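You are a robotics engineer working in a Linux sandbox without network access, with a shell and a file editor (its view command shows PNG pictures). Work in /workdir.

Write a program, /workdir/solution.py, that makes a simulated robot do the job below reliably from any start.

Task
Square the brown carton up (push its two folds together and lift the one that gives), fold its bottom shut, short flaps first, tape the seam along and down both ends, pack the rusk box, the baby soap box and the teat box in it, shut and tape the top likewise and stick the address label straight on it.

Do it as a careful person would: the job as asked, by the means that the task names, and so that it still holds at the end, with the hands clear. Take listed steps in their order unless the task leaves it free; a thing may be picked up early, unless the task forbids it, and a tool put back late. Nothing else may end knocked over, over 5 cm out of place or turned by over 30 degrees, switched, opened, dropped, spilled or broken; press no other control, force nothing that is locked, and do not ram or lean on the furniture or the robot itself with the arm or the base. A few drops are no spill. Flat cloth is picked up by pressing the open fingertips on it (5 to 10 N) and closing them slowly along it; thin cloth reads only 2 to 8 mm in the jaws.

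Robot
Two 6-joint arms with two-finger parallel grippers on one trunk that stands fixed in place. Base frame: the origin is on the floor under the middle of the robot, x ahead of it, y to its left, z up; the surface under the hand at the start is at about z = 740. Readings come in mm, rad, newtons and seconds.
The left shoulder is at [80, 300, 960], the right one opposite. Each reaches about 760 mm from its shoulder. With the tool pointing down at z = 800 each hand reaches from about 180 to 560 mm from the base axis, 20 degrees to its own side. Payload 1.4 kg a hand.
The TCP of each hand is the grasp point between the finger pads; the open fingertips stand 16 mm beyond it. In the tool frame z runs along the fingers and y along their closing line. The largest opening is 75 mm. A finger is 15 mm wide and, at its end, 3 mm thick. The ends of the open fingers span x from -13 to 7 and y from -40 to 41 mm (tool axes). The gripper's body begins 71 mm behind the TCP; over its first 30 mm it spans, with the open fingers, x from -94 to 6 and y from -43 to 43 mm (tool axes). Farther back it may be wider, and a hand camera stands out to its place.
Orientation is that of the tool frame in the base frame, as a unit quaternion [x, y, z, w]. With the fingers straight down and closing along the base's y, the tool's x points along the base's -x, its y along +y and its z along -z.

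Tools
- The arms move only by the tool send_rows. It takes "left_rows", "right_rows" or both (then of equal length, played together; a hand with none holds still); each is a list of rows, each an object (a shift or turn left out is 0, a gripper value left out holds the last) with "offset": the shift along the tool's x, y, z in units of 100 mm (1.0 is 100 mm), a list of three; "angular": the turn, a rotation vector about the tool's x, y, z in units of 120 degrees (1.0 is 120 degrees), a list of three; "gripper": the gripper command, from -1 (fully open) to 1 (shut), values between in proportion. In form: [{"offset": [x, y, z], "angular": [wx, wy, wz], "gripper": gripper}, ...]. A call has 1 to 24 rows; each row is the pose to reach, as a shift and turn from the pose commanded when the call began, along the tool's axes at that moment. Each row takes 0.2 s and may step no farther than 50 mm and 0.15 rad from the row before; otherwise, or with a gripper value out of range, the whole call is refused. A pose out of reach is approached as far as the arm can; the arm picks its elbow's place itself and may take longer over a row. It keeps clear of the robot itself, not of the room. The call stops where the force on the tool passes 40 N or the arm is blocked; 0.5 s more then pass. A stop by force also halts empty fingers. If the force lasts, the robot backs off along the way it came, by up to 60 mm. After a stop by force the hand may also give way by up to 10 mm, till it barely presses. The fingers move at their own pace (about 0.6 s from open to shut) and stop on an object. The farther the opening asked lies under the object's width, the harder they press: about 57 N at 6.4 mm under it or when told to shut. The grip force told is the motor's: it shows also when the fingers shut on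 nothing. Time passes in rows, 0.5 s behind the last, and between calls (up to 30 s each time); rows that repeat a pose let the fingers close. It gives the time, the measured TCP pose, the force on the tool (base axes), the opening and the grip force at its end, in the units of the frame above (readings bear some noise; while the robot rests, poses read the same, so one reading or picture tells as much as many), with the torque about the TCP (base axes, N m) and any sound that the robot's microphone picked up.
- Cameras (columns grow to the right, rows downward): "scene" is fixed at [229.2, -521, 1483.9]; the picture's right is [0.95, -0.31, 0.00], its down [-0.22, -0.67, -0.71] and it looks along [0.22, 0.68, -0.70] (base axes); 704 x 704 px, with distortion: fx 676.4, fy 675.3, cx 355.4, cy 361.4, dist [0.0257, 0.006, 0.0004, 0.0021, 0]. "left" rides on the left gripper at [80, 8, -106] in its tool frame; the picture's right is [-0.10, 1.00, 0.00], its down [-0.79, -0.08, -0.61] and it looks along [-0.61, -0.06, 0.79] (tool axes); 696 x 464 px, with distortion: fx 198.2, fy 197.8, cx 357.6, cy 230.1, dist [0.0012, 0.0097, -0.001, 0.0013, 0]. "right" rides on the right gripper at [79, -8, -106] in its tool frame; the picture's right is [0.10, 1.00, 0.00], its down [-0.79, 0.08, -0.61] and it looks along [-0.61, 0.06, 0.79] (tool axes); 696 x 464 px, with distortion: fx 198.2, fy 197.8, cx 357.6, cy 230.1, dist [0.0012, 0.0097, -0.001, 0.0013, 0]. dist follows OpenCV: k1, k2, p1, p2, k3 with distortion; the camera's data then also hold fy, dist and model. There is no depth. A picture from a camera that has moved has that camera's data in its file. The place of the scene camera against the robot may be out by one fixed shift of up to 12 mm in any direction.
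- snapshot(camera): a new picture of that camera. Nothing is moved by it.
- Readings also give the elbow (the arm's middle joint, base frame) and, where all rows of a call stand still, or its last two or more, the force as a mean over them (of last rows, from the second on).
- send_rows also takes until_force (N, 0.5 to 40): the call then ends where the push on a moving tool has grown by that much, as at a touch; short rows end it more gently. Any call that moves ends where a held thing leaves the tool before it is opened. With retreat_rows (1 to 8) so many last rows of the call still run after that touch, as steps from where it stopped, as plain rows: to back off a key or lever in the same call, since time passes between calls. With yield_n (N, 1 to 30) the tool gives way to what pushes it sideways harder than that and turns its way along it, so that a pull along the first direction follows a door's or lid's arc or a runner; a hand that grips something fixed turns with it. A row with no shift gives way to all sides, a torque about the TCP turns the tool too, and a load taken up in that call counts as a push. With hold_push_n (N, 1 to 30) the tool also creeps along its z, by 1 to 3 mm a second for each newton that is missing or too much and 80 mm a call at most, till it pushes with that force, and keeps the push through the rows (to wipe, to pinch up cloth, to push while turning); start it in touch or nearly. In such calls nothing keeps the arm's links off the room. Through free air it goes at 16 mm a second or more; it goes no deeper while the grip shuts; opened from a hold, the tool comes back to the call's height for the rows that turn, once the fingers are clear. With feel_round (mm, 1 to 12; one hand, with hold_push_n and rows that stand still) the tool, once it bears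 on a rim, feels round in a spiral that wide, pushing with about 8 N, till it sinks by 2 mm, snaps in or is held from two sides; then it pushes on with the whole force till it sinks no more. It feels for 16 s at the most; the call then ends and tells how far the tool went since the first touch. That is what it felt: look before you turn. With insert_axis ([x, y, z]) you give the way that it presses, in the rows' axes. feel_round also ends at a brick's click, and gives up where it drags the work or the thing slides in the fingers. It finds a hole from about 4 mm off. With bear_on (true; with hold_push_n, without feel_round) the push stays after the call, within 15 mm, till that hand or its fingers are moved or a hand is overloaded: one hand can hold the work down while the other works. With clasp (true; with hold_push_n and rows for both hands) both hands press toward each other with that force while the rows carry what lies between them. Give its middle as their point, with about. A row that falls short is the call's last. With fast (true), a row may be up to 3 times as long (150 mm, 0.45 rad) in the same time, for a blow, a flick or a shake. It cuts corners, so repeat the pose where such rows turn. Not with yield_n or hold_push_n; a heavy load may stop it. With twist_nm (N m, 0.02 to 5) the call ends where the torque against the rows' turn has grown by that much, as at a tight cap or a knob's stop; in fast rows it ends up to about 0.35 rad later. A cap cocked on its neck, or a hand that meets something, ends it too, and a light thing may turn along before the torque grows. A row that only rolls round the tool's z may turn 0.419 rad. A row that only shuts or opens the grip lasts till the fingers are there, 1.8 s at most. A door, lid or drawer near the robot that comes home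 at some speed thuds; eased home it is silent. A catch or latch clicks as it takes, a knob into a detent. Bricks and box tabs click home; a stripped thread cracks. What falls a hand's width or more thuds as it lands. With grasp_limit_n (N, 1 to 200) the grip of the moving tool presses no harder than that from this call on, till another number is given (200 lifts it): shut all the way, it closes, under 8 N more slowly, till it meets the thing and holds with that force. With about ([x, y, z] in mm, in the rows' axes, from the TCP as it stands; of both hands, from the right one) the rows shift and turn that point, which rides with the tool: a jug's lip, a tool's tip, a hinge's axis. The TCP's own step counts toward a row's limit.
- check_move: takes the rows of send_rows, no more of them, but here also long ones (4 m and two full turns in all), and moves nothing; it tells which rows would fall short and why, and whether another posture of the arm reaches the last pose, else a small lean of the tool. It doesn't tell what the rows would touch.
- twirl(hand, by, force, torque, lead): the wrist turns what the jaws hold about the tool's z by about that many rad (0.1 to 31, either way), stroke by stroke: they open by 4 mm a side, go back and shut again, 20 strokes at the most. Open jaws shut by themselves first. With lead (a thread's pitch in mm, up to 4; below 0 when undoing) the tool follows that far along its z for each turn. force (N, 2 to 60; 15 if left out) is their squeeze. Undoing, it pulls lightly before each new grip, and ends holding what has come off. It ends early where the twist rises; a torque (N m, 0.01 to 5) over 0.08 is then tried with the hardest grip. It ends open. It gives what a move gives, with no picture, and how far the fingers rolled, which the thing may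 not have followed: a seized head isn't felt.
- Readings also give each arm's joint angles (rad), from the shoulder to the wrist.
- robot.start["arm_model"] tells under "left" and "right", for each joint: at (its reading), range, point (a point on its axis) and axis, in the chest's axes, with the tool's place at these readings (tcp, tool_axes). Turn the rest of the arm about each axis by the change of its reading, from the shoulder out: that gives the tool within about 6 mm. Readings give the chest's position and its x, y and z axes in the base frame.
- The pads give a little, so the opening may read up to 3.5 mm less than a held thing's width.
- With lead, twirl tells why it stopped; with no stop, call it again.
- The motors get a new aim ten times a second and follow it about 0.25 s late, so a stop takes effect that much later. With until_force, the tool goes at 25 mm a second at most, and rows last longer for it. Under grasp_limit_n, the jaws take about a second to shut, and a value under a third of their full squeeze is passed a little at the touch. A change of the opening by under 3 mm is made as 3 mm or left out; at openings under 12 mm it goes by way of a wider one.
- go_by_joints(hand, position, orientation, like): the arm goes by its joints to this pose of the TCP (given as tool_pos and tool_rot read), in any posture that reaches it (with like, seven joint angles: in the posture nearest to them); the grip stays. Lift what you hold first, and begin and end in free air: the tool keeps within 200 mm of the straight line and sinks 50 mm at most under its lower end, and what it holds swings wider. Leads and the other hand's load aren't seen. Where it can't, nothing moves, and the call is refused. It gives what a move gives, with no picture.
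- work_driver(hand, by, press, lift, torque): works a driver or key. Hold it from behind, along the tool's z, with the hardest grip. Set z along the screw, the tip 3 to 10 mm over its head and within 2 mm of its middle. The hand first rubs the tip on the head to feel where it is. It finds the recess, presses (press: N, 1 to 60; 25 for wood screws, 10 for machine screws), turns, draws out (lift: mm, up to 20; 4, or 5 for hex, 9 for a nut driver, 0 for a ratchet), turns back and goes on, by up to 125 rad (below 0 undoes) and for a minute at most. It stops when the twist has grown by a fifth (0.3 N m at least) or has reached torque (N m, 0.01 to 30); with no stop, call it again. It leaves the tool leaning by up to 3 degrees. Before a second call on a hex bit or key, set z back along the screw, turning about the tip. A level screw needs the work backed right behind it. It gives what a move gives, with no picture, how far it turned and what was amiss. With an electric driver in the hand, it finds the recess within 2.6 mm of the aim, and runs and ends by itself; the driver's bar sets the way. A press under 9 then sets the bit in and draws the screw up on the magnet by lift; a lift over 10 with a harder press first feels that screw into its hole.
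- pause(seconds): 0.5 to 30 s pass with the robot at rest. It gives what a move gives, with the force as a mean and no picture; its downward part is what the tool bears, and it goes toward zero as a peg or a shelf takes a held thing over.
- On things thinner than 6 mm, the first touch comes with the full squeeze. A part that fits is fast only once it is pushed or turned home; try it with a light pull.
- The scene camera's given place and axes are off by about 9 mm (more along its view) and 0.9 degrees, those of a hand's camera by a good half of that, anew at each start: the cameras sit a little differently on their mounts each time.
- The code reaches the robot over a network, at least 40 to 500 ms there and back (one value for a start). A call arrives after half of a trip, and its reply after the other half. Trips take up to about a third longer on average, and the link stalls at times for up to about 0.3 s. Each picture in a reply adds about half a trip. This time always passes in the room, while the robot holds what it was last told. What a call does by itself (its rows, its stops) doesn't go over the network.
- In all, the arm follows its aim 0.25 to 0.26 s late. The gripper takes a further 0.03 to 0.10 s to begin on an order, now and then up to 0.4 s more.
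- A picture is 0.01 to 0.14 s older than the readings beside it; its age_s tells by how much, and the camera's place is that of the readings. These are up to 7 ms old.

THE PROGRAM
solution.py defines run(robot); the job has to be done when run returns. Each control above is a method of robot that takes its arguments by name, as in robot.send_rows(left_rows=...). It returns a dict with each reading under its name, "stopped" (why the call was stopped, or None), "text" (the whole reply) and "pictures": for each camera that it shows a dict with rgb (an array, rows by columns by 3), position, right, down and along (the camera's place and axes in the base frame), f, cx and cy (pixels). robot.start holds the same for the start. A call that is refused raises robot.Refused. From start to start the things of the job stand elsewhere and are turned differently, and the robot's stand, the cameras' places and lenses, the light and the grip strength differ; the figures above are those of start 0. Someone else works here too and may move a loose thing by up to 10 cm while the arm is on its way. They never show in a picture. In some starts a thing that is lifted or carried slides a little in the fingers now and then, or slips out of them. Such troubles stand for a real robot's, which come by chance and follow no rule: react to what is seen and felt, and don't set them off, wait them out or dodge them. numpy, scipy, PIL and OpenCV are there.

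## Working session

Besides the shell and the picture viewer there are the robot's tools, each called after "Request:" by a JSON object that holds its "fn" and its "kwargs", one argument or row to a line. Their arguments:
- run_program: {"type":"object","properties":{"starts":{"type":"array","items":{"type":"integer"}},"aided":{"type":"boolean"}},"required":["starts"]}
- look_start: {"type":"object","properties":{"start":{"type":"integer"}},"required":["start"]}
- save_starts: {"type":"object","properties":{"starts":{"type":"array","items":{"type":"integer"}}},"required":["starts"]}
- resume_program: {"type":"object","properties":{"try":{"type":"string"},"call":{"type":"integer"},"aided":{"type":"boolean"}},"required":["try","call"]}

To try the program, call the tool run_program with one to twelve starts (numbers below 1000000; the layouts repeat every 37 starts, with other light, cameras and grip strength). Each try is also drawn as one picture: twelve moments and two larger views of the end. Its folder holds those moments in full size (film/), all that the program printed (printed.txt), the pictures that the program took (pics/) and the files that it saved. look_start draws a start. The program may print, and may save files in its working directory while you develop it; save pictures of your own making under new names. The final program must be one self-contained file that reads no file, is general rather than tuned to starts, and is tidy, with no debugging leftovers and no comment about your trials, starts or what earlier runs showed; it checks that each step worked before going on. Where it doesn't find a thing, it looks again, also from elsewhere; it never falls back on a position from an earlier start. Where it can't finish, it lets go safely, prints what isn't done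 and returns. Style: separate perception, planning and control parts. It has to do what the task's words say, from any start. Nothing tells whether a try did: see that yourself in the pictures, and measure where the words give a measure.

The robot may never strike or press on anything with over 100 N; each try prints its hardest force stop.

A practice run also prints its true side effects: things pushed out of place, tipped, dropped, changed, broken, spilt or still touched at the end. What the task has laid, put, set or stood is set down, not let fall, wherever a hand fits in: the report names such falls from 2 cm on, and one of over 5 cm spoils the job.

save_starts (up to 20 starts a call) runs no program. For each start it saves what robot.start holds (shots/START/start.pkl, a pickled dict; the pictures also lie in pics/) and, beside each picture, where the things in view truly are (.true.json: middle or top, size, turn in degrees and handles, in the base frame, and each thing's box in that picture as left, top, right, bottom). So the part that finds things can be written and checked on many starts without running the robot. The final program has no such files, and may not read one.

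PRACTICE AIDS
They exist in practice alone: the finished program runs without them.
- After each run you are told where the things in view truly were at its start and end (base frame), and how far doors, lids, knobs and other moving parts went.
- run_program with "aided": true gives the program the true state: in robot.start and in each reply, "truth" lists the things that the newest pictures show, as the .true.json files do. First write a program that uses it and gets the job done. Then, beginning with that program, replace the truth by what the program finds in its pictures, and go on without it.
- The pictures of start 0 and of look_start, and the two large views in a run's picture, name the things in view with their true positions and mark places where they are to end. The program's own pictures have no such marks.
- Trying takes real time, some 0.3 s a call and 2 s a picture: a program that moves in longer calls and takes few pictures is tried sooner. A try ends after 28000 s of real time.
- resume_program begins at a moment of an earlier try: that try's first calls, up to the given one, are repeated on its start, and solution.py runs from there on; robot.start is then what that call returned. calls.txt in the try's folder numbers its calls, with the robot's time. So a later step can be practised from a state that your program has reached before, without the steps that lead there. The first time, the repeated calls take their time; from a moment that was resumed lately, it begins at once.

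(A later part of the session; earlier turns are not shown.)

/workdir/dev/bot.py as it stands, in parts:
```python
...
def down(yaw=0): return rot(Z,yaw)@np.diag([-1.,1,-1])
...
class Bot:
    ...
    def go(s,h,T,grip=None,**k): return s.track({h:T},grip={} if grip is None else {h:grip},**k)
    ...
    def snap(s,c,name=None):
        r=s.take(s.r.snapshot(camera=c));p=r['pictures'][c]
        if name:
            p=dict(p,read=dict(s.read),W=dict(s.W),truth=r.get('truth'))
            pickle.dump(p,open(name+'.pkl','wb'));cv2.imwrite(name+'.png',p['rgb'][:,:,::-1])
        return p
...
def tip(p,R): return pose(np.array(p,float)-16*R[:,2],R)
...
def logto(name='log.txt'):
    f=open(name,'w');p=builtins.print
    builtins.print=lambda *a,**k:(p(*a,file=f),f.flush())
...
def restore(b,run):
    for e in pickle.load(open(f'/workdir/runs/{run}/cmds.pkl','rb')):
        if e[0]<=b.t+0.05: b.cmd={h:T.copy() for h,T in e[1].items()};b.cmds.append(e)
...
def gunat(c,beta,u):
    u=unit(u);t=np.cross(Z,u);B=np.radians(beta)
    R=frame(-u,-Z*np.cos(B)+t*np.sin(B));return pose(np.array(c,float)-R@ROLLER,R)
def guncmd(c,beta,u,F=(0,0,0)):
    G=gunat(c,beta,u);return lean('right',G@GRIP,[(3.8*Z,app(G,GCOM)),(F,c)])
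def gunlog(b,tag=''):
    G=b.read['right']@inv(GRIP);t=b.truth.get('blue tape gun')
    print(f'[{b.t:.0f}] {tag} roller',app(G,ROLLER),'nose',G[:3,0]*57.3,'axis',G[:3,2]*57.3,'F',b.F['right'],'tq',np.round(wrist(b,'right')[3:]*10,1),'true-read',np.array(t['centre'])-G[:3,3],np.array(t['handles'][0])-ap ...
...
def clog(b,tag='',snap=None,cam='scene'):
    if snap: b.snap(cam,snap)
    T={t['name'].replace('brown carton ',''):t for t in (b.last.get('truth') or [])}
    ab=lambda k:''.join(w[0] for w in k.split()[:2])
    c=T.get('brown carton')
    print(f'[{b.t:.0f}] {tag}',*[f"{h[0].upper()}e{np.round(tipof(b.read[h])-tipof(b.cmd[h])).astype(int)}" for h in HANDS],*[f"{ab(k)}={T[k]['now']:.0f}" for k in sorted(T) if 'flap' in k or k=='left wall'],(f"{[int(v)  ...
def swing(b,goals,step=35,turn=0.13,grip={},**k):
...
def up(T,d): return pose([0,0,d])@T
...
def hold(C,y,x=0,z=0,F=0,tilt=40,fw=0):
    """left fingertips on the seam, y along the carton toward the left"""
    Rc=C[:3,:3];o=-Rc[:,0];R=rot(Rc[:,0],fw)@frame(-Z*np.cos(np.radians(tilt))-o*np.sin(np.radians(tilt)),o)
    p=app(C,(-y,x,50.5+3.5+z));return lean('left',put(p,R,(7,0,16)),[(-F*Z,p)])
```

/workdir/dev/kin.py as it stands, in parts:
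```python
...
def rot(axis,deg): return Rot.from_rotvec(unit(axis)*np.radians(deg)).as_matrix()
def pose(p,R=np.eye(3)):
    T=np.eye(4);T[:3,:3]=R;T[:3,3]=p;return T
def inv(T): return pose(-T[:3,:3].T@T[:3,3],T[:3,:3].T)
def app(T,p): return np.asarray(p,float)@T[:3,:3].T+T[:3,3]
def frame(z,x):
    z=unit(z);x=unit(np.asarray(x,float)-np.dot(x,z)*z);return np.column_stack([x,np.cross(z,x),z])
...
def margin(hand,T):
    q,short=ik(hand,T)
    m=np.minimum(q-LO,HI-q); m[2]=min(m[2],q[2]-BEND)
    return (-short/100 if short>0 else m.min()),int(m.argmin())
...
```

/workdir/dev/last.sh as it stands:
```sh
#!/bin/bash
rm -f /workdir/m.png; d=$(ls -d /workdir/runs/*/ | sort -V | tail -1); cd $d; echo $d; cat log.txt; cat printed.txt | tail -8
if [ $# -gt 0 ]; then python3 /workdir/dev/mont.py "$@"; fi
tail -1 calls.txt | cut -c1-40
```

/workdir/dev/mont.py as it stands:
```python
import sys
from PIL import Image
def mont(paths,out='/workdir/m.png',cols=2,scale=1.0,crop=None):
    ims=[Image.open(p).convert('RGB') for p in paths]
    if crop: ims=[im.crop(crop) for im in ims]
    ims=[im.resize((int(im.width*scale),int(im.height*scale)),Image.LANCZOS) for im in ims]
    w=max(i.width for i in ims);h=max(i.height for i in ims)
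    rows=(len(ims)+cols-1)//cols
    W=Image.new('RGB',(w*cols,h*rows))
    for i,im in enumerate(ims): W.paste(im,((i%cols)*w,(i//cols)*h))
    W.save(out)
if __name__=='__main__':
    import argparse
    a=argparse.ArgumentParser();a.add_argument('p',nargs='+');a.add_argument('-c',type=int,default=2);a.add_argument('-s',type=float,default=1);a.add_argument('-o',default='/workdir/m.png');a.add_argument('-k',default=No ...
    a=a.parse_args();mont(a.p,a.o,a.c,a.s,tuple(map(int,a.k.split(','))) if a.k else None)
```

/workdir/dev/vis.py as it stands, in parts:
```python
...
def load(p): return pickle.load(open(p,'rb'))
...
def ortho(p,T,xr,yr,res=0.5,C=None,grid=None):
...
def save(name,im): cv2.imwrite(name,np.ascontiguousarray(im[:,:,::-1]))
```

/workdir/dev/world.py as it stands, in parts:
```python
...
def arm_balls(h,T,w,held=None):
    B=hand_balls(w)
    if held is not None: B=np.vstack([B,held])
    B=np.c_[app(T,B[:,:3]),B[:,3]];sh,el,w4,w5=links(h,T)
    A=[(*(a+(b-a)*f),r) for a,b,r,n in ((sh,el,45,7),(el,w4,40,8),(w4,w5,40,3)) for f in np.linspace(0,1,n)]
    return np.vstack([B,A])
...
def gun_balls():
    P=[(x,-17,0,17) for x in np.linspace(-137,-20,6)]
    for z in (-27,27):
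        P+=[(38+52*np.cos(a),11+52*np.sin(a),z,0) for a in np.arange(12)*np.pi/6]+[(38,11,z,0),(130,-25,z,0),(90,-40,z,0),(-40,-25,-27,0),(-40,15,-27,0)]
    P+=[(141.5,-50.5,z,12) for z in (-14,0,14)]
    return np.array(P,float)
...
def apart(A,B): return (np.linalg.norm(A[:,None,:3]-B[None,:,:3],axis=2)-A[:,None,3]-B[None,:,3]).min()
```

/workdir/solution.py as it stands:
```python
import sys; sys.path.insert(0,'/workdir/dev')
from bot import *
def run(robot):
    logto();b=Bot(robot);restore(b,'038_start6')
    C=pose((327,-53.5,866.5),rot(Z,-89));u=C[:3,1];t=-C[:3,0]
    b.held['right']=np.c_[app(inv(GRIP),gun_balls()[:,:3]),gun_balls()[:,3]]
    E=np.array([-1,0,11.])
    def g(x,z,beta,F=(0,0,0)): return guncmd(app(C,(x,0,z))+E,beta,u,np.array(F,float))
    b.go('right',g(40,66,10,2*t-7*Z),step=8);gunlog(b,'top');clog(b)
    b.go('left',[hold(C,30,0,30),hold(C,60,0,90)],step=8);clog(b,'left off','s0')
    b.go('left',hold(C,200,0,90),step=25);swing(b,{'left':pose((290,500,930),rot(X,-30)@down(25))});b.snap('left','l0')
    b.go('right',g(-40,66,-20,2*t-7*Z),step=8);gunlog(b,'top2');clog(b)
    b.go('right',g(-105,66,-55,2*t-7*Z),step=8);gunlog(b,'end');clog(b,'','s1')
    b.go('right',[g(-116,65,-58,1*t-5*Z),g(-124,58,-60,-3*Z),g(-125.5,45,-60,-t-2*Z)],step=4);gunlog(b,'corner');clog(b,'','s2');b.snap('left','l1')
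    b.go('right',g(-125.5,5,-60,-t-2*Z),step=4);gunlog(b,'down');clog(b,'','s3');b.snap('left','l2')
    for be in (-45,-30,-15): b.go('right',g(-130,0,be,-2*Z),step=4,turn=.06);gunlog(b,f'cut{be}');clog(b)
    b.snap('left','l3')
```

```bash
cd /workdir; sed -i 's/pose((290,500,930),rot(X,-30)@down(25))/pose((380,470,880),rot(X,-35)@rot(Y,-20)@down(-60))/' solution.py; python3 dev/dry.py 038_start6 171
```

```text
line 14 m0.16 {'arms': -18}
line 15 m0.16 {'arms': -19}
line 16 m0.16 {'arms': -14}
dry ok t 335 lowest margin 0.156
```

```bash
cd /workdir; sed -i 's/pose((380,470,880),rot(X,-35)@rot(Y,-20)@down(-60))/pose((350,540,880),rot(X,-35)@rot(Y,-20)@down(-50))/' solution.py; python3 dev/dry.py 038_start6 171
```

```text
line 14 m0.16 {'arms': 4}
line 15 m0.16 {'arms': -5}
line 16 m0.16 {'arms': -1}
dry ok t 335 lowest margin 0.156
```

Request:
{"fn": "resume_program", "kwargs": {
  "try": "038_start6",
  "call": 171,
  "aided": true
}}

```text
start 6: the program ran to its end; ended at 338 s after 19 calls; force stops 0; side effects: tape gun is still touched; picture: runs/039_start6/film.png
truly, at the start (base frame, mm): brown carton middle [386.0, -45.0, 742.0], turned -90.0 degrees; rusk box middle [286.0, 178.0, 760.0], turned -86.0 degrees; brown carton inside top [341.0, -45.0, 818.0], turned -90.0 degrees; baby soap box middle [391.0, 177.0, 756.0], turned -88.0 degrees; teat box middle [388.0, 361.0, 760.0], turned -171.0 degrees; address label middle [520.0, 190.0, 815.0], turned -90.0 degrees; brown carton left bottom flap middle [301.0, -10.0, 748.0], turned to 0.0 degrees (shut 90.0, open 0.0); brown carton front bottom flap middle [297.0, -45.0, 742.0], turned to 0.0 degrees (shut 90.0, open 0.0); brown carton left wall middle [386.0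, -10.0, 748.0], turned to 2.0 degrees (shut 90.0, open 0.0); brown carton back bottom flap middle [297.0, -195.0, 751.0], turned to 0.0 degrees (shut 90.0, open 0.0); brown carton back wall middle [386.0, -195.0, 751.0], turned to 178.0 degrees (shut 90.0, open 0.0); brown carton left top flap middle [471.0, -10.0, 748.0], turned to 0.0 degrees (shut 90.0, open 0.0); brown carton right bottom flap middle [301.0, -230.0, 744.0], turned to -0.0 degrees (shut 90.0, open 0.0); brown carton front top flap middle [475.0, -45.0, 742.0], turned to 0.0 degrees (shut 90.0, open 0.0); brown carton right wall middle [386.0, -230.0, 744.0], turned to 2.0 degrees (shut 90.0, open 0.0); label feeder middle [546.0, 190.0, 777.0], turned -90.0 degrees
truly, at the end (base frame, mm): brown carton middle [251.0, -74.0, 866.0], turned -88.0 degrees; rusk box middle [286.0, 178.0, 760.0], turned -86.0 degrees; brown carton inside top [328.0, -70.0, 911.0], turned -88.0 degrees; baby soap box middle [391.0, 177.0, 756.0], turned -88.0 degrees; teat box middle [388.0, 361.0, 760.0], turned -171.0 degrees; address label middle [520.0, 190.0, 815.0], turned -90.0 degrees; blue tape gun middle [327.0, 67.0, 1016.0], turned -87.0 degrees; brown carton left wall middle [323.0, 38.0, 866.0], turned to 87.5 degrees (shut 90.0, open 0.0); brown carton front bottom flap middle [289.0, -72.0, 917.0], turned to 90.2 degrees (shut 90.0, open 0.0); brown carton back bottom flap middle [367.0, -75.0, 918.0], turned to 88.5 degrees (shut 90.0, open 0.0); brown carton back wall middle [405.0, -74.0, 866.0], turned to 92.5 degrees (shut 90.0, open 0.0); brown carton left top flap middle [323.0, 37.0, 781.0], turned to 1.2 degrees (shut 90.0, open 0.0); brown carton right bottom flap middle [332.0, -147.0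, 913.0], turned to 89.9 degrees (shut 90.0, open 0.0); brown carton front top flap middle [248.0, -74.0, 778.0], turned to -4.4 degrees (shut 90.0, open 0.0); brown carton right wall middle [333.0, -185.0, 866.0], turned to 87.5 degrees (shut 90.0, open 0.0); label feeder middle [546.0, 190.0, 777.0], turned -90.0 degrees
truly, parts that move: brown carton left bottom flap turns from 90 (shut) to 0 (open) degrees: 0 at the start, 0 to 90 on the way, 89.9 at the end; brown carton front bottom flap turns from 90 (shut) to 0 (open) degrees: 0 at the start, 0 to 90.3 on the way, 90.2 at the end; brown carton left wall turns from 90 (shut) to 0 (open) degrees: 2 at the start, 2 to 87.5 on the way, 87.5 at the end; brown carton back bottom flap turns from 90 (shut) to 0 (open) degrees: 0 at the start, 0 to 88.5 on the way, 88.5 at the end; brown carton back wall turns from 90 (shut) to 0 (open) degrees: 178 at the start, 92.5 to 178 on the way, 92.5 at the end; brown carton left top flap turns from 90 (shut) to 0 (open) degrees: 0 at the start, 0 to 1.2 on the way, 1.2 at the end; brown carton right bottom flap turns from 90 (shut) to 0 (open) degrees: -0 at the start, -0 to 90 on the way, 89.9 at the end; brown carton front top flap turns from 90 (shut) to 0 (open) degrees: 0 at the start, -4.4 to 0 on the way, -4.4 at the end
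```

```bash
cd /workdir; dev/last.sh s0.png s1.png s2.png s3.png -c 4 -s 0.8 -k 200,100,600,560 -o /workdir/m1.png; cd runs/039*; python3 ../../dev/mont.py l0.png l1.png l2.png l3.png -c 4 -s 1.2 -k 220,60,490,330 -o /workdir/m2.png; python3 ../../dev/mont.py /workdir/m1.png /workdir/m2.png -c 1
```

```text
/workdir/runs/039_start6/
[297] top roller [323.3 -88.6 942.7] nose [ -0.9  10.6 -56.3] axis [-57.3  -2.3   0.4] F [ 1.1 -3.5 -1.6] tq [ 3.9  0.9 -2.8] true-read [ 5.8 -4.1 -9.5] [ 5.  -2.3 -9.7] ['heard: rip', 'stops so far: 1, the hardest at 42 N']
[297]  Le[  9 -17  17] Re[ 1  0 10] bb=88 fb=90 ft=-4 lb=90 lt=1 lw=88 rt=-1 [250, -52, 866] y-89 t90
[301] left off Le[ 1 -2  1] Re[ 1  1 10] bb=88 fb=90 ft=-4 lb=90 lw=88 rb=90 rt=-1 [250, -52, 866] y-89 t90
[313] top2 roller [324.1   1.5 941.7] nose [  0.9 -16.5 -54.9] axis [-57.2  -2.6  -0.2] F [ 0.5 -5.  -1.2] tq [ 0.5  0.1 -0.1] true-read [ 5.2 -4.1 -7.2] [ 5.5 -2.3 -9.1] ['heard: rip, rip, rip, rip', 'stops so far: 1, the hardest at 42 N']
[313]  Le[ 4 -2 -2] Re[-2 -1  1] bb=88 fb=90 ft=-4 lb=90 lt=1 lw=88 rb=90 [250, -52, 866] y-89 t90
[319] end roller [327.3  76.4 928.5] nose [  2.5 -42.2 -38.6] axis [-57.2  -2.9  -0.6] F [-1.2 -3.4 -2.2] tq [0.3 0.9 0.3] true-read [ 4.7 -3.6 -8.3] [  4.3  -2.1 -10. ] ['heard: rip, rip', 'stops so far: 1, the hardest at 42 N']
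[319]  Le[ 4 -2 -2] Re[-2  0  1] bb=88 fb=90 ft=-4 lb=90 lt=1 lw=88 rb=90 [251, -52, 866] y-89 t90
[322] corner roller [321.9  74.6 920.7] nose [  0.7 -48.5 -30.5] axis [-57.3  -0.9   0.1] F [ 0.2 -3.6 -2.2] tq [-1.6  1.  -6.8] true-read [ 5.3 -4.  -7.5] [  4.6  -3.3 -10.1] ['stops so far: 1, the hardest at 42 N']
[322]  Le[ 4 -2 -2] Re[-1  1  0] bb=88 fb=90 ft=-4 lb=90 lt=1 lw=88 rb=90 [250, -56, 866] y-88 t90
[327] down roller [321.8  74.1 880.1] nose [  0.7 -48.7 -30.2] axis [-57.3  -0.8  -0. ] F [ 0.  -1.6 -1.1] tq [-0.2  1.  -5.2] true-read [ 5.6 -4.3 -7.3] [  4.8  -3.8 -10.2] ['stops so far: 1, the hardest at 42 N']
[327]  Le[ 4 -2 -2] Re[-2  1 -1] bb=88 fb=90 ft=-4 lt=1 lw=88 rb=90 [250, -57, 866] y-88 t90
[331] cut-45 roller [323.4  80.6 873.8] nose [  1.  -39.7 -41.3] axis [-57.3  -1.2  -0.2] F [ 0.3  7.6 -5.5] tq [ 2.4  0.1 -1.1] true-read [ 3.5 -3.5 -9. ] [  2.3  -1.7 -11.7] ['stops so far: 1, the hardest at 42 N']
[331]  Le[ 4 -2 -2] Re[-1  1 -5] bb=88 fb=90 ft=-4 lt=1 lw=88 rb=90 [250, -58, 866] y-88 t90
[334] cut-30 roller [322.3  79.3 875.2] nose [  0.4 -27.9 -50. ] axis [-57.3  -1.    0.1] F [ 1.3  9.1 -6. ] tq [-1.  -0.2 -3.1] true-read [ 4.  -3.  -9.2] [  2.9  -1.4 -10.8] ['stops so far: 1, the hardest at 42 N']
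[334]  Le[ 4 -2 -2] Re[-1  0 -4] bb=88 fb=90 ft=-4 lt=1 lw=88 rb=90 [250, -58, 866] y-88 t90
[338] cut-15 roller [321.8  78.9 876.4] nose [  0.2 -14.6 -55.4] axis [-57.3  -1.3   0.2] F [ 1.7  6.6 -3.5] tq [-2.5  0.4 -2.8] true-read [ 4.5 -2.4 -8.7] [  3.2  -0.7 -10. ] ['heard: snap', 'stops so far: 1, the hardest at 42 N']
[338]  Le[ 4 -2 -2] Re[-2  2 -4] bb=88 fb=90 ft=-4 lt=1 lw=88 rb=90 [251, -74, 866] y-88 t90
190 337.9 s snapshot
```

View /workdir/m.png

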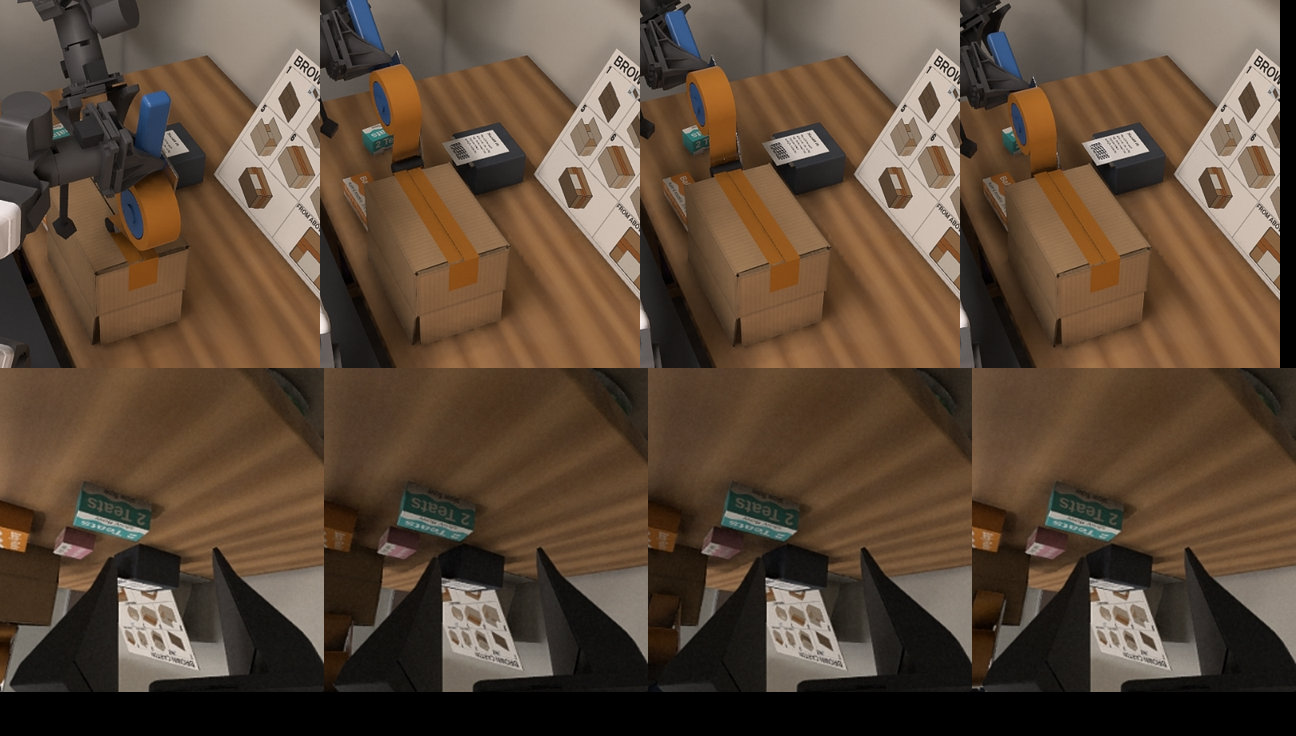

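```bash
cd /workdir
cat > solution.py <<'EOF'
import sys; sys.path.insert(0,'/workdir/dev')
from bot import *
def run(robot):
    logto();b=Bot(robot);restore(b,'039_start6')
    C=pose((328,-73.5,866.5),rot(Z,-88));u=C[:3,1];t=-C[:3,0]
    b.held['right']=np.c_[app(inv(GRIP),gun_balls()[:,:3]),gun_balls()[:,3]]
    E=np.array([-1,0,11.])
    def g(x,z,beta,F=(0,0,0)): return guncmd(app(C,(x,0,z))+E,beta,u,np.array(F,float))
    b.go('right',[g(-175,0,-25),g(-175,110,-25)],step=15);gunlog(b,'away');clog(b,'','s0')
    b.go('right',g(190,100,0))
    G2=pose((400,-440,769),rot(Z,-95))
    swing(b,{'right':up(G2@GRIP,200)})
    swing(b,{'left':hold(C,220,0,20,tilt=15)});b.snap('left','l0');clog(b,'','s1')
    b.go('left',hold(C,220,70,0,tilt=15));b.snap('left','l1')
EOF
python3 dev/dry.py 039_start6 190
```

```text
dry ok t 356 lowest margin 0.213
```

Request:
{"fn": "resume_program", "kwargs": {
  "try": "039_start6",
  "call": 190,
  "aided": true
}}

```text
start 6: the program ran to its end; ended at 358 s after 9 calls; force stops 0; side effects: tape gun is still touched; picture: runs/040_start6/film.png
truly, at the start (base frame, mm): brown carton middle [386.0, -45.0, 742.0], turned -90.0 degrees; rusk box middle [286.0, 178.0, 760.0], turned -86.0 degrees; brown carton inside top [341.0, -45.0, 818.0], turned -90.0 degrees; baby soap box middle [391.0, 177.0, 756.0], turned -88.0 degrees; teat box middle [388.0, 361.0, 760.0], turned -171.0 degrees; address label middle [520.0, 190.0, 815.0], turned -90.0 degrees; brown carton left bottom flap middle [301.0, -10.0, 748.0], turned to 0.0 degrees (shut 90.0, open 0.0); brown carton front bottom flap middle [297.0, -45.0, 742.0], turned to 0.0 degrees (shut 90.0, open 0.0); brown carton left wall middle [386.0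, -10.0, 748.0], turned to 2.0 degrees (shut 90.0, open 0.0); brown carton back bottom flap middle [297.0, -195.0, 751.0], turned to 0.0 degrees (shut 90.0, open 0.0); brown carton back wall middle [386.0, -195.0, 751.0], turned to 178.0 degrees (shut 90.0, open 0.0); brown carton left top flap middle [471.0, -10.0, 748.0], turned to 0.0 degrees (shut 90.0, open 0.0); brown carton right bottom flap middle [301.0, -230.0, 744.0], turned to -0.0 degrees (shut 90.0, open 0.0); brown carton front top flap middle [475.0, -45.0, 742.0], turned to 0.0 degrees (shut 90.0, open 0.0); brown carton right wall middle [386.0, -230.0, 744.0], turned to 2.0 degrees (shut 90.0, open 0.0); label feeder middle [546.0, 190.0, 777.0], turned -90.0 degrees
truly, at the end (base frame, mm): brown carton middle [251.0, -74.0, 866.0], turned -88.0 degrees; rusk box middle [286.0, 178.0, 760.0], turned -86.0 degrees; brown carton inside top [328.0, -70.0, 911.0], turned -88.0 degrees; baby soap box middle [391.0, 177.0, 756.0], turned -88.0 degrees; teat box middle [388.0, 361.0, 760.0], turned -171.0 degrees; address label middle [520.0, 190.0, 815.0], turned -90.0 degrees; blue tape gun middle [400.0, -434.0, 962.0], turned -96.0 degrees; brown carton left wall middle [323.0, 38.0, 866.0], turned to 87.5 degrees (shut 90.0, open 0.0); brown carton left bottom flap middle [323.0, 0.0, 913.0], turned to 89.9 degrees (shut 90.0, open 0.0); brown carton left top flap middle [323.0, 37.0, 781.0], turned to 1.2 degrees (shut 90.0, open 0.0); brown carton back bottom flap middle [367.0, -75.0, 918.0], turned to 88.5 degrees (shut 90.0, open 0.0); label feeder middle [546.0, 190.0, 777.0], turned -90.0 degrees; brown carton back wall middle [405.0, -74.0, 866.0], turned to 92.5 degrees (shut 90.0, open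 0.0); brown carton right wall middle [333.0, -185.0, 866.0], turned to 87.5 degrees (shut 90.0, open 0.0); brown carton front bottom flap middle [289.0, -72.0, 917.0], turned to 90.2 degrees (shut 90.0, open 0.0); brown carton right bottom flap middle [332.0, -147.0, 913.0], turned to 89.9 degrees (shut 90.0, open 0.0)
truly, parts that move: brown carton left bottom flap turns from 90 (shut) to 0 (open) degrees: 0 at the start, 0 to 90 on the way, 89.9 at the end; brown carton front bottom flap turns from 90 (shut) to 0 (open) degrees: 0 at the start, 0 to 90.3 on the way, 90.2 at the end; brown carton left wall turns from 90 (shut) to 0 (open) degrees: 2 at the start, 2 to 87.5 on the way, 87.5 at the end; brown carton back bottom flap turns from 90 (shut) to 0 (open) degrees: 0 at the start, 0 to 88.5 on the way, 88.5 at the end; brown carton back wall turns from 90 (shut) to 0 (open) degrees: 178 at the start, 92.5 to 178 on the way, 92.5 at the end; brown carton left top flap turns from 90 (shut) to 0 (open) degrees: 0 at the start, 0 to 1.2 on the way, 1.2 at the end; brown carton right bottom flap turns from 90 (shut) to 0 (open) degrees: -0 at the start, -0 to 90 on the way, 89.9 at the end; brown carton front top flap turns from 90 (shut) to 0 (open) degrees: 0 at the start, -4.4 to 0 on the way, -4.4 at the end
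```

```bash
cd /workdir; dev/last.sh l0.png l1.png -c 2 -s 1
```

```text
/workdir/runs/040_start6/
[341] away roller [320.7 104.3 988.1] nose [  1.3 -23.5 -52.2] axis [-57.2  -2.5  -0.3] F [ 1.3  3.  -6.4] tq [ 0.9  0.8 -1.9] true-read [ 4.7 -3.4 -9. ] [  4.4  -0.2 -11.4] ['stops so far: 1, the hardest at 42 N']
[341]  Le[ 4 -2 -2] Re[-1  2 -5] bb=88 fb=90 lt=1 lw=88 rb=90 [251, -74, 866] y-88 t90
[354]  Le[ 1 -2  1] Re[ 1  7 -2] bb=88 fb=90 lb=90 lt=1 lw=88 rb=90 rt=-1 [251, -74, 866] y-88 t90
199 357.3 s snapshot
```

View /workdir/m.png

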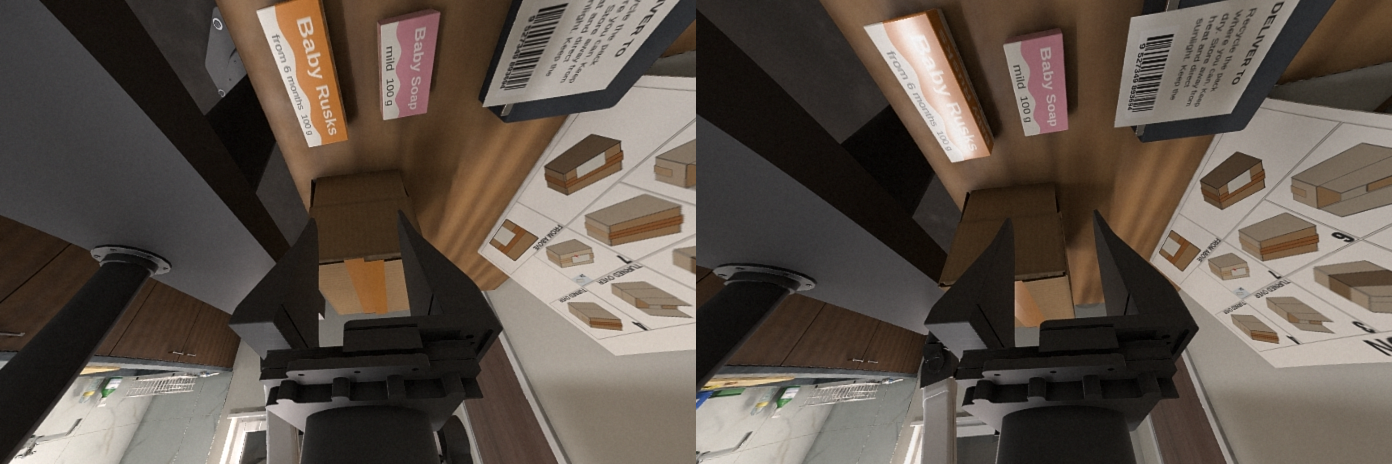

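```bash
cd /workdir/runs/040*; python3 ../../dev/mont.py l0.png l1.png -c 2 -s 3.5 -k 280,170,440,330
```

```text
(no output)
```

View /workdir/m.png

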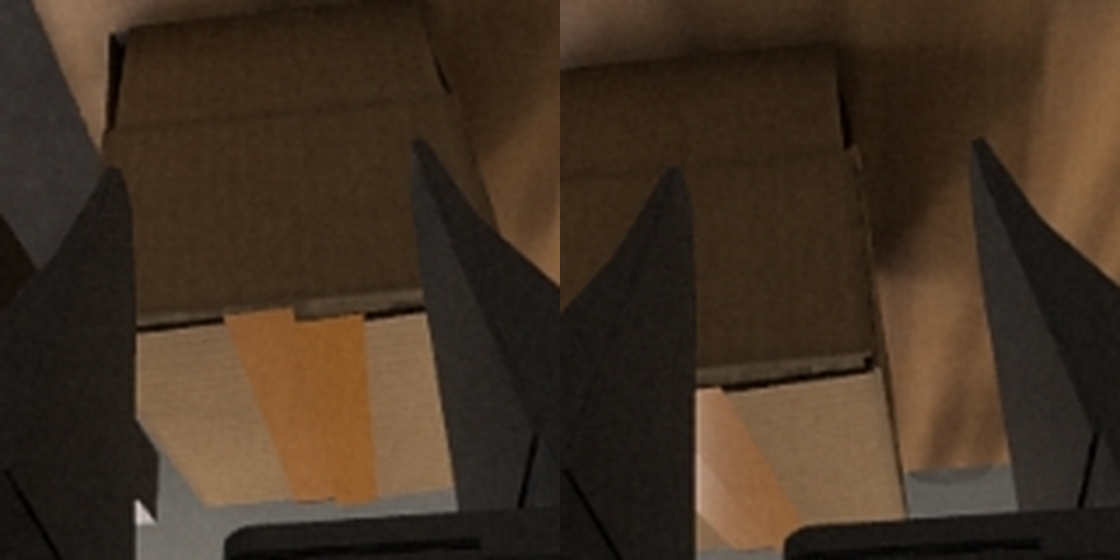

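```bash
cd /workdir
ls runs/0{04,05,06,07,08,09,14,15,16,17}*/ | grep -v film | tr '\n' ' ' | cut -c1-1500; ls dev; cat dev/vis.py
```

```text
runs/004_start6/: calls.txt pics printed.txt solution.py  runs/005_start6/: calls.txt g3.pkl g3.png g4.pkl g4.png g5.pkl g5.png h0.pkl h0.png h1.pkl h1.png h2.pkl h2.png h3.pkl h3.png l_open.pkl l_open.png pics printed.txt r_half.pkl r_half.png r_open.pkl r_open.png r_shut.pkl r_shut.png solution.py  runs/006_start6/: calls.txt l0.pkl l0.png pics printed.txt r0.pkl r0.png s0.pkl s0.png solution.py  runs/007_start6/: calls.txt l0.pkl l0.png l1.pkl l1.png pics printed.txt r0.pkl r0.png r1.pkl r1.png solution.py  runs/008_start6/: calls.txt log.txt pics printed.txt s005.pkl s005.png s010.pkl s010.png s020.pkl s020.png s030.pkl s030.png s045.pkl s045.png s060.pkl s060.png s075.pkl s075.png s090.pkl s090.png s200.pkl s200.png solution.py  runs/009_start6/: a0.pkl a0.png a1.pkl a1.png a2.pkl a2.png calls.txt log.txt pics printed.txt solution.py  runs/014_start6/: a0.pkl a0.png a1.pkl a1.png a2.pkl a2.png a3.pkl a3.png a4.pkl a4.png a5.pkl a5.png a6.pkl a6.png calls.txt cmds.pkl data.pkl log.txt pics printed.txt s.pkl s.png solution.py  runs/015_start6/: calls.txt cmds.pkl data.pkl l0.pkl l0.png log.txt pics printed.txt solution.py  runs/016_start6/: calls.txt cmds.pkl data.pkl l0.pkl l0.png l1.pkl l1.png l2.pkl l2.png l3.pkl l3.png l4.pkl l4.png log.txt pics printed.txt s2.pkl s2.png s25.pkl s25.png s3.pkl s3.png s40.pkl s40.png s55.pkl s55.png s70.pkl s70.png s85.pkl s85.png solution.py  runs/017_start6/: calls.txt log.txt pics printed.txt solution.py 
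__pycache__
bot.py
dry.py
kin.py
last.sh
mont.py
vis.py
world.py
import numpy as np, cv2, pickle
from kin import *
def load(p): return pickle.load(open(p,'rb'))
def campose(p):
    R=np.column_stack([p['right'],p['down'],p['along']]);u,_,vt=np.linalg.svd(R);return pose(p['position'],u@vt)
def Kof(p): return np.array([[p['f'],0,p['cx']],[0,p.get('fy',p['f']),p['cy']],[0,0,1.]])
def project(p,P,C=None):
    C=campose(p) if C is None else C
    c=app(inv(C),P);z=np.maximum(c[...,2],1e-3);x=c[...,0]/z;y=c[...,1]/z;k1,k2,p1,p2,k3=p['dist'];r=x*x+y*y
    g=1+k1*r+k2*r*r+k3*r**3
    return np.stack([p['f']*(x*g+2*p1*x*y+p2*(r+2*x*x))+p['cx'],p['fy']*(y*g+p1*(r+2*y*y)+2*p2*x*y)+p['cy']],-1)
def rays(p,uv,C=None):
    C=campose(p) if C is None else C
    n=cv2.undistortPointsIter(np.asarray(uv,float).reshape(-1,1,2),Kof(p),np.array(p['dist']),None,None,(3,50,1e-9)).reshape(-1,2)
    d=np.c_[n,np.ones(len(n))]@C[:3,:3].T;return d/np.linalg.norm(d,axis=1)[:,None]
def onplane(p,uv,z,C=None):
    C=campose(p) if C is None else C
    d=rays(p,uv,C);return C[:3,3]+d*((z-C[2,3])/d[:,2])[:,None]
def ortho(p,T,xr,yr,res=0.5,C=None,grid=None):
    xs=np.arange(xr[0],xr[1],res);ys=np.arange(yr[1],yr[0],-res);gx,gy=np.meshgrid(xs,ys)
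    uv=project(p,app(T,np.stack([gx,gy,0*gx],-1)),C).astype(np.float32)
    im=cv2.remap(p['rgb'],uv[...,0],uv[...,1],cv2.INTER_CUBIC)
    if grid:
        for x in np.arange(np.ceil(xr[0]/grid)*grid,xr[1],grid):
            u=int((x-xr[0])/res);cv2.putText(im,f'{x:.0f}',(u+2,12),0,0.4,(255,255,0))
            for y in np.arange(np.ceil(yr[0]/grid)*grid,yr[1],grid):
                v=int((yr[1]-y)/res);cv2.drawMarker(im,(u,v),(0,255,0),0,5);cv2.putText(im,f'{y:.0f}',(2,v-2),0,0.4,(255,255,0))
    return im
def save(name,im): cv2.imwrite(name,np.ascontiguousarray(im[:,:,::-1]))
```

```bash
cd /workdir; python3 - <<'EOF'
import sys; sys.path.insert(0,'dev')
from vis import *
ims=[]
for n in ('g3','g4','g5'):
    p=load(f'runs/005_start6/{n}.pkl');print(n,np.round(p['position']),np.round(p['along'],2))
    G=pose((414,-451,769),rot(Z,-6))
    ims.append(ortho(p,G@pose((0,0,0)),(-170,180),(-80,90),res=0.5,grid=20))
save('m.png',np.vstack(ims))
EOF
```

```text
g3 [ 491. -474.  903.] [ 0.06 -0.95 -0.3 ]
g4 [ 566. -484. 1006.] [ 0.01  0.6  -0.8 ]
g5 [ 588. -512.  950.] [ 0.02  0.6  -0.8 ]
```

View /workdir/m.png

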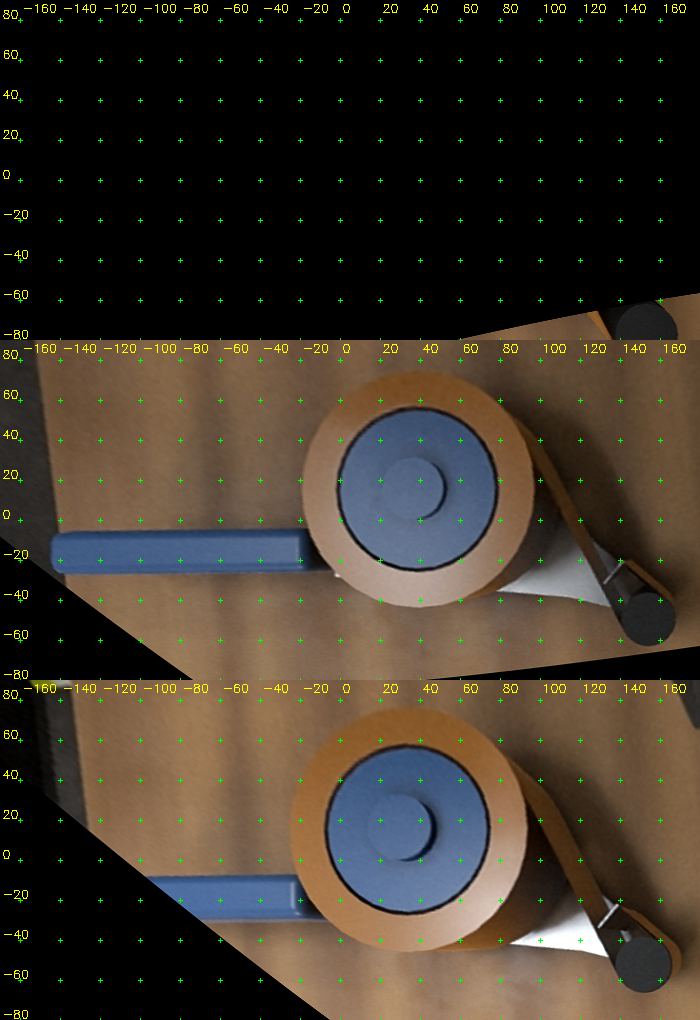

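```bash
cd /workdir; cat > /tmp/s1.py <<'EOF'
import sys; sys.path.insert(0,'/workdir/dev')
from bot import *
def grip(g,gx=-34): return pose((gx,-17,-7),rot(Y,-g)@down(180))
print(grip(20)[:3,2])
def best(psi,xc,yc,top,g):
    t=rot(Z,psi)@X;u=np.cross(t,Z);c=np.array([xc,yc,top]);Gp=grip(g);out=[]
    for s,dz,bs in ((-125,-45,(0,10,25)),(-125,0,(0,10,25)),(0,12,(-60,-30,0,20)),(125,0,(-45,-60)),(125,-45,(-45,-60)),(130,-45,(-15,))):
        out.append(max(margin('right',gunat(c+t*s+Z*dz,b,u)@Gp)[0] for b in bs))
    return out
for psi in (90,110,130,150,165,180,195):
  for g in (0,20,40):
    R=[]
    for xc in range(300,521,20):
        for yc in range(-300,101,25):
            m=min(min(best(psi,xc,yc,top,g)) for top in (920,848))
            if m>.05:R.append((round(m,2),xc,yc))
    R.sort(reverse=True);A=np.array(R)
    print(psi,g,len(R),R[:3],(A[:,1].min(),A[:,1].max(),A[:,2].min(),A[:,2].max()) if R else '')
EOF
python3 /tmp/s1.py | sed 's/np.float64//g'
```

```text
[ 0.3  0.  -0.9]
90 0 117 [((0.42), 520, -250), ((0.42), 520, -275), ((0.41), 520, -75)] ((300.0), (520.0), (-300.0), (25.0))
90 20 83 [((0.59), 520, -300), ((0.56), 500, -300), ((0.55), 520, -275)] ((300.0), (520.0), (-300.0), (-125.0))
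90 40 14 [((0.39), 500, -300), ((0.39), 480, -300), ((0.38), 460, -300)] ((360.0), (520.0), (-300.0), (-275.0))
110 0 174 [((0.51), 520, 25), ((0.5), 520, 0), ((0.5), 500, 50)] ((300.0), (520.0), (-300.0), (100.0))
110 20 144 [((0.77), 520, -250), ((0.74), 520, -225), ((0.73), 520, -275)] ((300.0), (520.0), (-300.0), (-25.0))
110 40 72 [((0.59), 520, -200), ((0.58), 500, -225), ((0.58), 500, -250)] ((300.0), (520.0), (-300.0), (-150.0))
130 0 142 [((0.71), 520, 100), ((0.66), 520, 75), ((0.66), 500, 100)] ((300.0), (520.0), (-225.0), (100.0))
130 20 203 [((0.88), 520, -100), ((0.86), 520, -75), ((0.84), 520, -50)] ((300.0), (520.0), (-300.0), (100.0))
130 40 114 [((0.59), 460, -50), ((0.59), 460, -75), ((0.59), 440, -125)] ((300.0), (480.0), (-300.0), (0.0))
150 0 90 [((0.44), 520, 100), ((0.43), 500, 100), ((0.41), 480, 100)] ((300.0), (520.0), (-100.0), (100.0))
150 20 139 [((0.88), 420, 50), ((0.87), 420, 100), ((0.87), 420, 75)] ((300.0), (500.0), (-275.0), (100.0))
150 40 82 [((0.59), 360, 50), ((0.59), 360, 25), ((0.59), 360, 0)] ((300.0), (420.0), (-250.0), (100.0))
165 0 50 [((0.26), 480, 100), ((0.24), 460, 100), ((0.23), 440, 100)] ((300.0), (520.0), (-50.0), (100.0))
165 20 71 [((0.78), 340, 100), ((0.77), 360, 100), ((0.77), 320, 100)] ((300.0), (440.0), (-200.0), (100.0))
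165 40 34 [((0.5), 300, 50), ((0.5), 300, 25), ((0.49), 300, 75)] ((300.0), (360.0), (-175.0), (100.0))
180 0 10 [((0.1), 420, 100), ((0.09), 400, 100), ((0.08), 440, 75)] ((300.0), (440.0), (75.0), (100.0))
180 20 20 [((0.45), 300, 100), ((0.44), 320, 100), ((0.36), 300, 75)] ((300.0), (360.0), (-125.0), (100.0))
180 40 2 [((0.06), 300, -25), ((0.06), 300, -50)] ((300.0), (300.0), (-50.0), (-25.0))
195 0 0 [] 
195 20 0 [] 
195 40 0 [] 
```

```bash
cd /workdir; python3 - <<'EOF'
import json,numpy as np
for s in range(37):
    T={}
    for c in ('scene','left','right'):
        for t in json.load(open(f'shots/{s}/pics/000_{c}.true.json'))['things']: T[t['name']]=t
    c=T['brown carton'];o=np.array(c['centre'][:2])
    f=lambda n:(f"{(np.array(T[n]['centre'][:2])-o).astype(int).tolist()}/{T[n]['yaw']:.0f}" if n in T else '-')
    print(s,c['centre'],c['yaw'],*[f(n) for n in ('rusk box','baby soap box','teat box','address label','blue tape gun')])
EOF
```

```text
0 [386.0, 55.0, 742.0] -90.0 [-90, 215]/-90 [6, 220]/-84 [-16, 389]/-2 [134, 235]/-90 -
1 [312.0, -163.0, 742.0] -135.0 [73, 239]/-127 [155, 148]/-135 [242, 283]/-138 [261, 71]/-135 -
2 [386.0, 5.0, 742.0] -90.0 [-98, 217]/-92 [6, 218]/-88 [-20, 395]/41 [134, 235]/-90 -
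3 [430.0, -79.0, 742.0] -91.0 [-83, 251]/-90 [16, 252]/-89 [-20, 440]/100 [140, 269]/-90 -
4 [486.0, -45.0, 742.0] -90.0 [-113, 222]/-80 [5, 215]/-90 [-26, 337]/-79 [134, 235]/-90 -Traceback (most recent call last):
  File "<stdin>", line 6, in <module>
KeyError: 'brown carton'
```

```bash
cd /workdir; python3 - <<'EOF'
import json,numpy as np
for s in range(5,37):
    T={}
    for c in ('scene','left','right'):
        for t in json.load(open(f'shots/{s}/pics/000_{c}.true.json'))['things']: T[t['name']]=t
    c=T.get('brown carton')
    if not c: print(s,'no carton',[(k,v['centre']) for k,v in T.items() if 'label' in k or 'left wall' in k]);continue
    o=np.array(c['centre'][:2])
    f=lambda n:(f"{(np.array(T[n]['centre'][:2])-o).astype(int).tolist()}/{T[n]['yaw']:.0f}".replace(' ','') if n in T else '-')
    print(s,o.astype(int),int(c['yaw']),*[f(n) for n in ('rusk box','baby soap box','teat box','address label')])
EOF
```

```text
5 no carton [('address label', [620.0, 240.0, 815.0]), ('brown carton left wall', [486.0, 40.0, 748.0]), ('label feeder', [646.0, 240.0, 777.0])]
6 [386 -45] -90 [-100,223]/-86 [5,222]/-88 [2,406]/-171 [134,235]/-90
7 [486   5] -90 [-101,220]/-92 [5,215]/-90 [-26,373]/172 [134,235]/-90
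8 no carton [('address label', [620.0, 240.0, 815.0]), ('brown carton left wall', [486.0, 40.0, 748.0])]
9 [483 -65] -89 [-94,237]/-94 [8,235]/-90 [-2,410]/137 [137,255]/-90
10 [481 -77] -88 [-90,253]/-92 [10,247]/-90 [-38,400]/154 [139,267]/-90
11 [486 -45] -90 [-90,215]/-90 [5,215]/-90 [-44,342]/-95 [134,235]/-90
12 [486 -45] -90 [-101,222]/-87 [5,215]/-90 [-38,400]/-18 [134,235]/-90
13 [486 -45] -90 [-101,221]/-86 [1,215]/-90 [-31,365]/-109 [134,235]/-90
14 [386 -45] -90 [-90,215]/-90 [5,215]/-90 [-21,389]/-52 [134,235]/-90
15 [ 312 -163] -135 [83,231]/-137 [155,148]/-135 [253,289]/120 [261,71]/-135
16 [436   5] -90 [-118,220]/-104 [5,215]/-90 [-44,389]/-53 [134,235]/-90
17 [434 -53] -90 [-105,232]/-83 [7,223]/-90 [7,410]/-100 [136,243]/-90
18 [ 312 -163] -135 [84,227]/-121 [155,148]/-135 [241,263]/162 [261,71]/-135
19 [478 -12] -89 [-82,232]/-90 [13,232]/-90 [-15,390]/-105 [142,252]/-90
20 [486 -45] -90 [-90,215]/-90 [5,215]/-90 [13,395]/35 [134,235]/-90
21 no carton [('address label', [620.0, 190.0, 815.0]), ('brown carton left wall', [486.0, -10.0, 748.0])]
22 [486 -45] -90 [-99,223]/-95 [5,215]/-90 [9,402]/-76 [134,235]/-90
23 [486 -45] -90 [-104,215]/-89 [6,218]/-91 [-15,405]/-108 [134,235]/-90
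24 [436 -45] -90 [-90,219]/-87 [5,215]/-90 [-33,393]/-85 [134,235]/-90
25 [386   5] -90 [-117,221]/-96 [5,215]/-90 [-16,400]/-102 [134,235]/-90
26 [486 -45] -90 [-95,215]/-90 [5,215]/-90 [-37,343]/-108 [134,235]/-90
27 [486 -45] -90 [-104,215]/-90 [5,224]/-90 [-40,384]/-96 [134,235]/-90
28 [436 -45] -90 [-115,215]/-88 [8,224]/-94 [-20,389]/62 [134,235]/-90
29 [436 -45] -90 [-98,218]/-96 [5,215]/-90 [-6,353]/-126 [134,235]/-90
30 [384 -52] -89 [-122,224]/-82 [7,222]/-90 [15,349]/49 [136,242]/-90
31 [486 -45] -90 [-106,221]/-93 [9,218]/-86 [-30,357]/61 [134,235]/-90
32 [486 -45] -90 [-90,215]/-90 [11,215]/-88 [-38,346]/-85 [134,235]/-90
33 [ 382 -234] -135 [75,229]/-136 [160,152]/-143 [246,292]/-152 [261,71]/-135
34 [486   5] -90 [-110,221]/-96 [5,215]/-90 [-45,375]/-68 [134,235]/-90
35 [386   5] -90 [-99,220]/-79 [5,215]/-90 [-32,390]/25 [134,235]/-90
36 [436 -45] -90 [-100,222]/-81 [1,221]/-89 [-43,372]/46 [134,235]/-90
```

```bash
cd /workdir; cat > /tmp/s2.py <<'EOF'
import sys; sys.path.insert(0,'/workdir/dev')
from bot import *
import itertools
def grip(g,gx=-34): return pose((gx,-17,-7),rot(Y,-g)@down(180))
GB=gun_balls()
def run(psi,xc,yc,top,g,through):
    t=rot(Z,psi)@X;u=np.cross(t,Z);c=np.array([xc,yc,top]);Gp=grip(g);held=np.c_[app(inv(Gp),GB[:,:3]),GB[:,3]]
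    path=[(125,0,-50),(125,-45,-50)]+([(0,12,-20),(60,12,-40),(110,12,-50)] if through else [])
    Ts=[gunat(c+t*s+Z*dz,b,u)@Gp for s,dz,b in path]
    mr=min(margin('right',T)[0] for T in Ts)
    if mr<0.03: return 'gun unreachable'
    BR=np.vstack([arm_balls('right',T,22,held) for T in Ts]);res=[]
    for s,o in itertools.product((-40,20,80),(-55,0,60)):
        p=c+t*s+u*o
        for tilt,az,roll in itertools.product((0,20,40,55),range(-150,31,30),range(-90,91,45)):
            if tilt==0 and az!=-60: continue
            z=-Z*np.cos(np.radians(tilt))+rot(Z,az)@X*np.sin(np.radians(tilt));R=rot(z,roll)@frame(z,-(rot(Z,az)@X) if tilt else rot(Z,az+180)@X)
            T=tip(p,R);m=margin('left',T)[0]
            if m<.1: continue
            B=arm_balls('left',T,0)
            if (B[:-18,2]-B[:-18,3]).min()<top-6: continue
            res.append((round(apart(B,BR)),s,o,tilt,az,roll,round(m,2)))
    res.sort(reverse=True);return res[:2]
for psi in (90,105,120,135,150):
    for top in (920,848):
        print(psi,top,'late',run(psi,455,-55,top,0,False),'| through',run(psi,455,-55,top,0,True))
EOF
time python3 /tmp/s2.py | sed 's/np.float64//g'
```

```text
90 920 late [(13, 20, -55, 20, 0, -45, (0.5)), (13, 20, -55, 20, -30, -45, (0.59))] | through [(-29, 80, 0, 20, -30, 90, (0.66)), (-29, 80, -55, 20, 0, 0, (0.52))]
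90 848 late [(30, 20, -55, 20, -30, 0, (0.78)), (26, 20, -55, 20, 0, 0, (0.65))] | through [(-25, 80, -55, 20, -120, 0, (0.47)), (-25, 80, -55, 0, -60, -90, (0.38))]
105 920 late [(14, 20, -55, 20, -60, 90, (0.32)), (9, 20, -55, 40, -30, 0, (1.12))] | through [(-23, 80, 60, 40, -60, -90, (1.03)), (-25, 80, 60, 55, -90, 45, (0.22))]
105 848 late [(21, -40, -55, 40, -30, -45, (1.01)), (18, 80, -55, 40, 30, 0, (0.64))] | through [(-15, 80, 60, 55, -90, -45, (0.63)), (-18, 80, 60, 40, -60, -90, (1.08))]
120 920 late [(3, 80, -55, 20, -30, 90, (0.69)), (3, 80, -55, 20, -60, 45, (0.67))] | through [(-16, 80, 60, 40, -90, 0, (0.6)), (-19, 80, 60, 20, -60, -90, (0.53))]
120 848 late [(20, 20, 60, 40, -90, 0, (0.77)), (20, 20, -55, 20, -60, 90, (0.34))] | through [(7, 80, 60, 55, -90, -45, (0.63)), (5, 80, 60, 40, -90, -45, (0.77))]
135 920 late [(34, 80, 60, 55, -90, -45, (0.63)), (28, 80, 60, 55, -90, -90, (0.62))] | through [(32, 80, 60, 55, -90, -45, (0.63)), (28, 80, 60, 55, -90, -90, (0.62))]
135 848 late [(45, 80, 60, 55, -90, -45, (0.63)), (30, 80, 60, 40, -90, -45, (0.86))] | through [(37, 80, 60, 55, -90, -45, (0.63)), (30, 80, 60, 40, -90, -45, (0.86))]
150 920 late [(79, -40, 60, 55, -90, -45, (0.54)), (70, 20, 60, 55, -90, -45, (0.66))] | through [(47, -40, 60, 55, -90, -45, (0.54)), (43, -40, 60, 55, -90, -90, (0.52))]
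150 848 late gun unreachable | through gun unreachable
real	0m37.488s
user	0m30.854s
sys	0m6.765s
```

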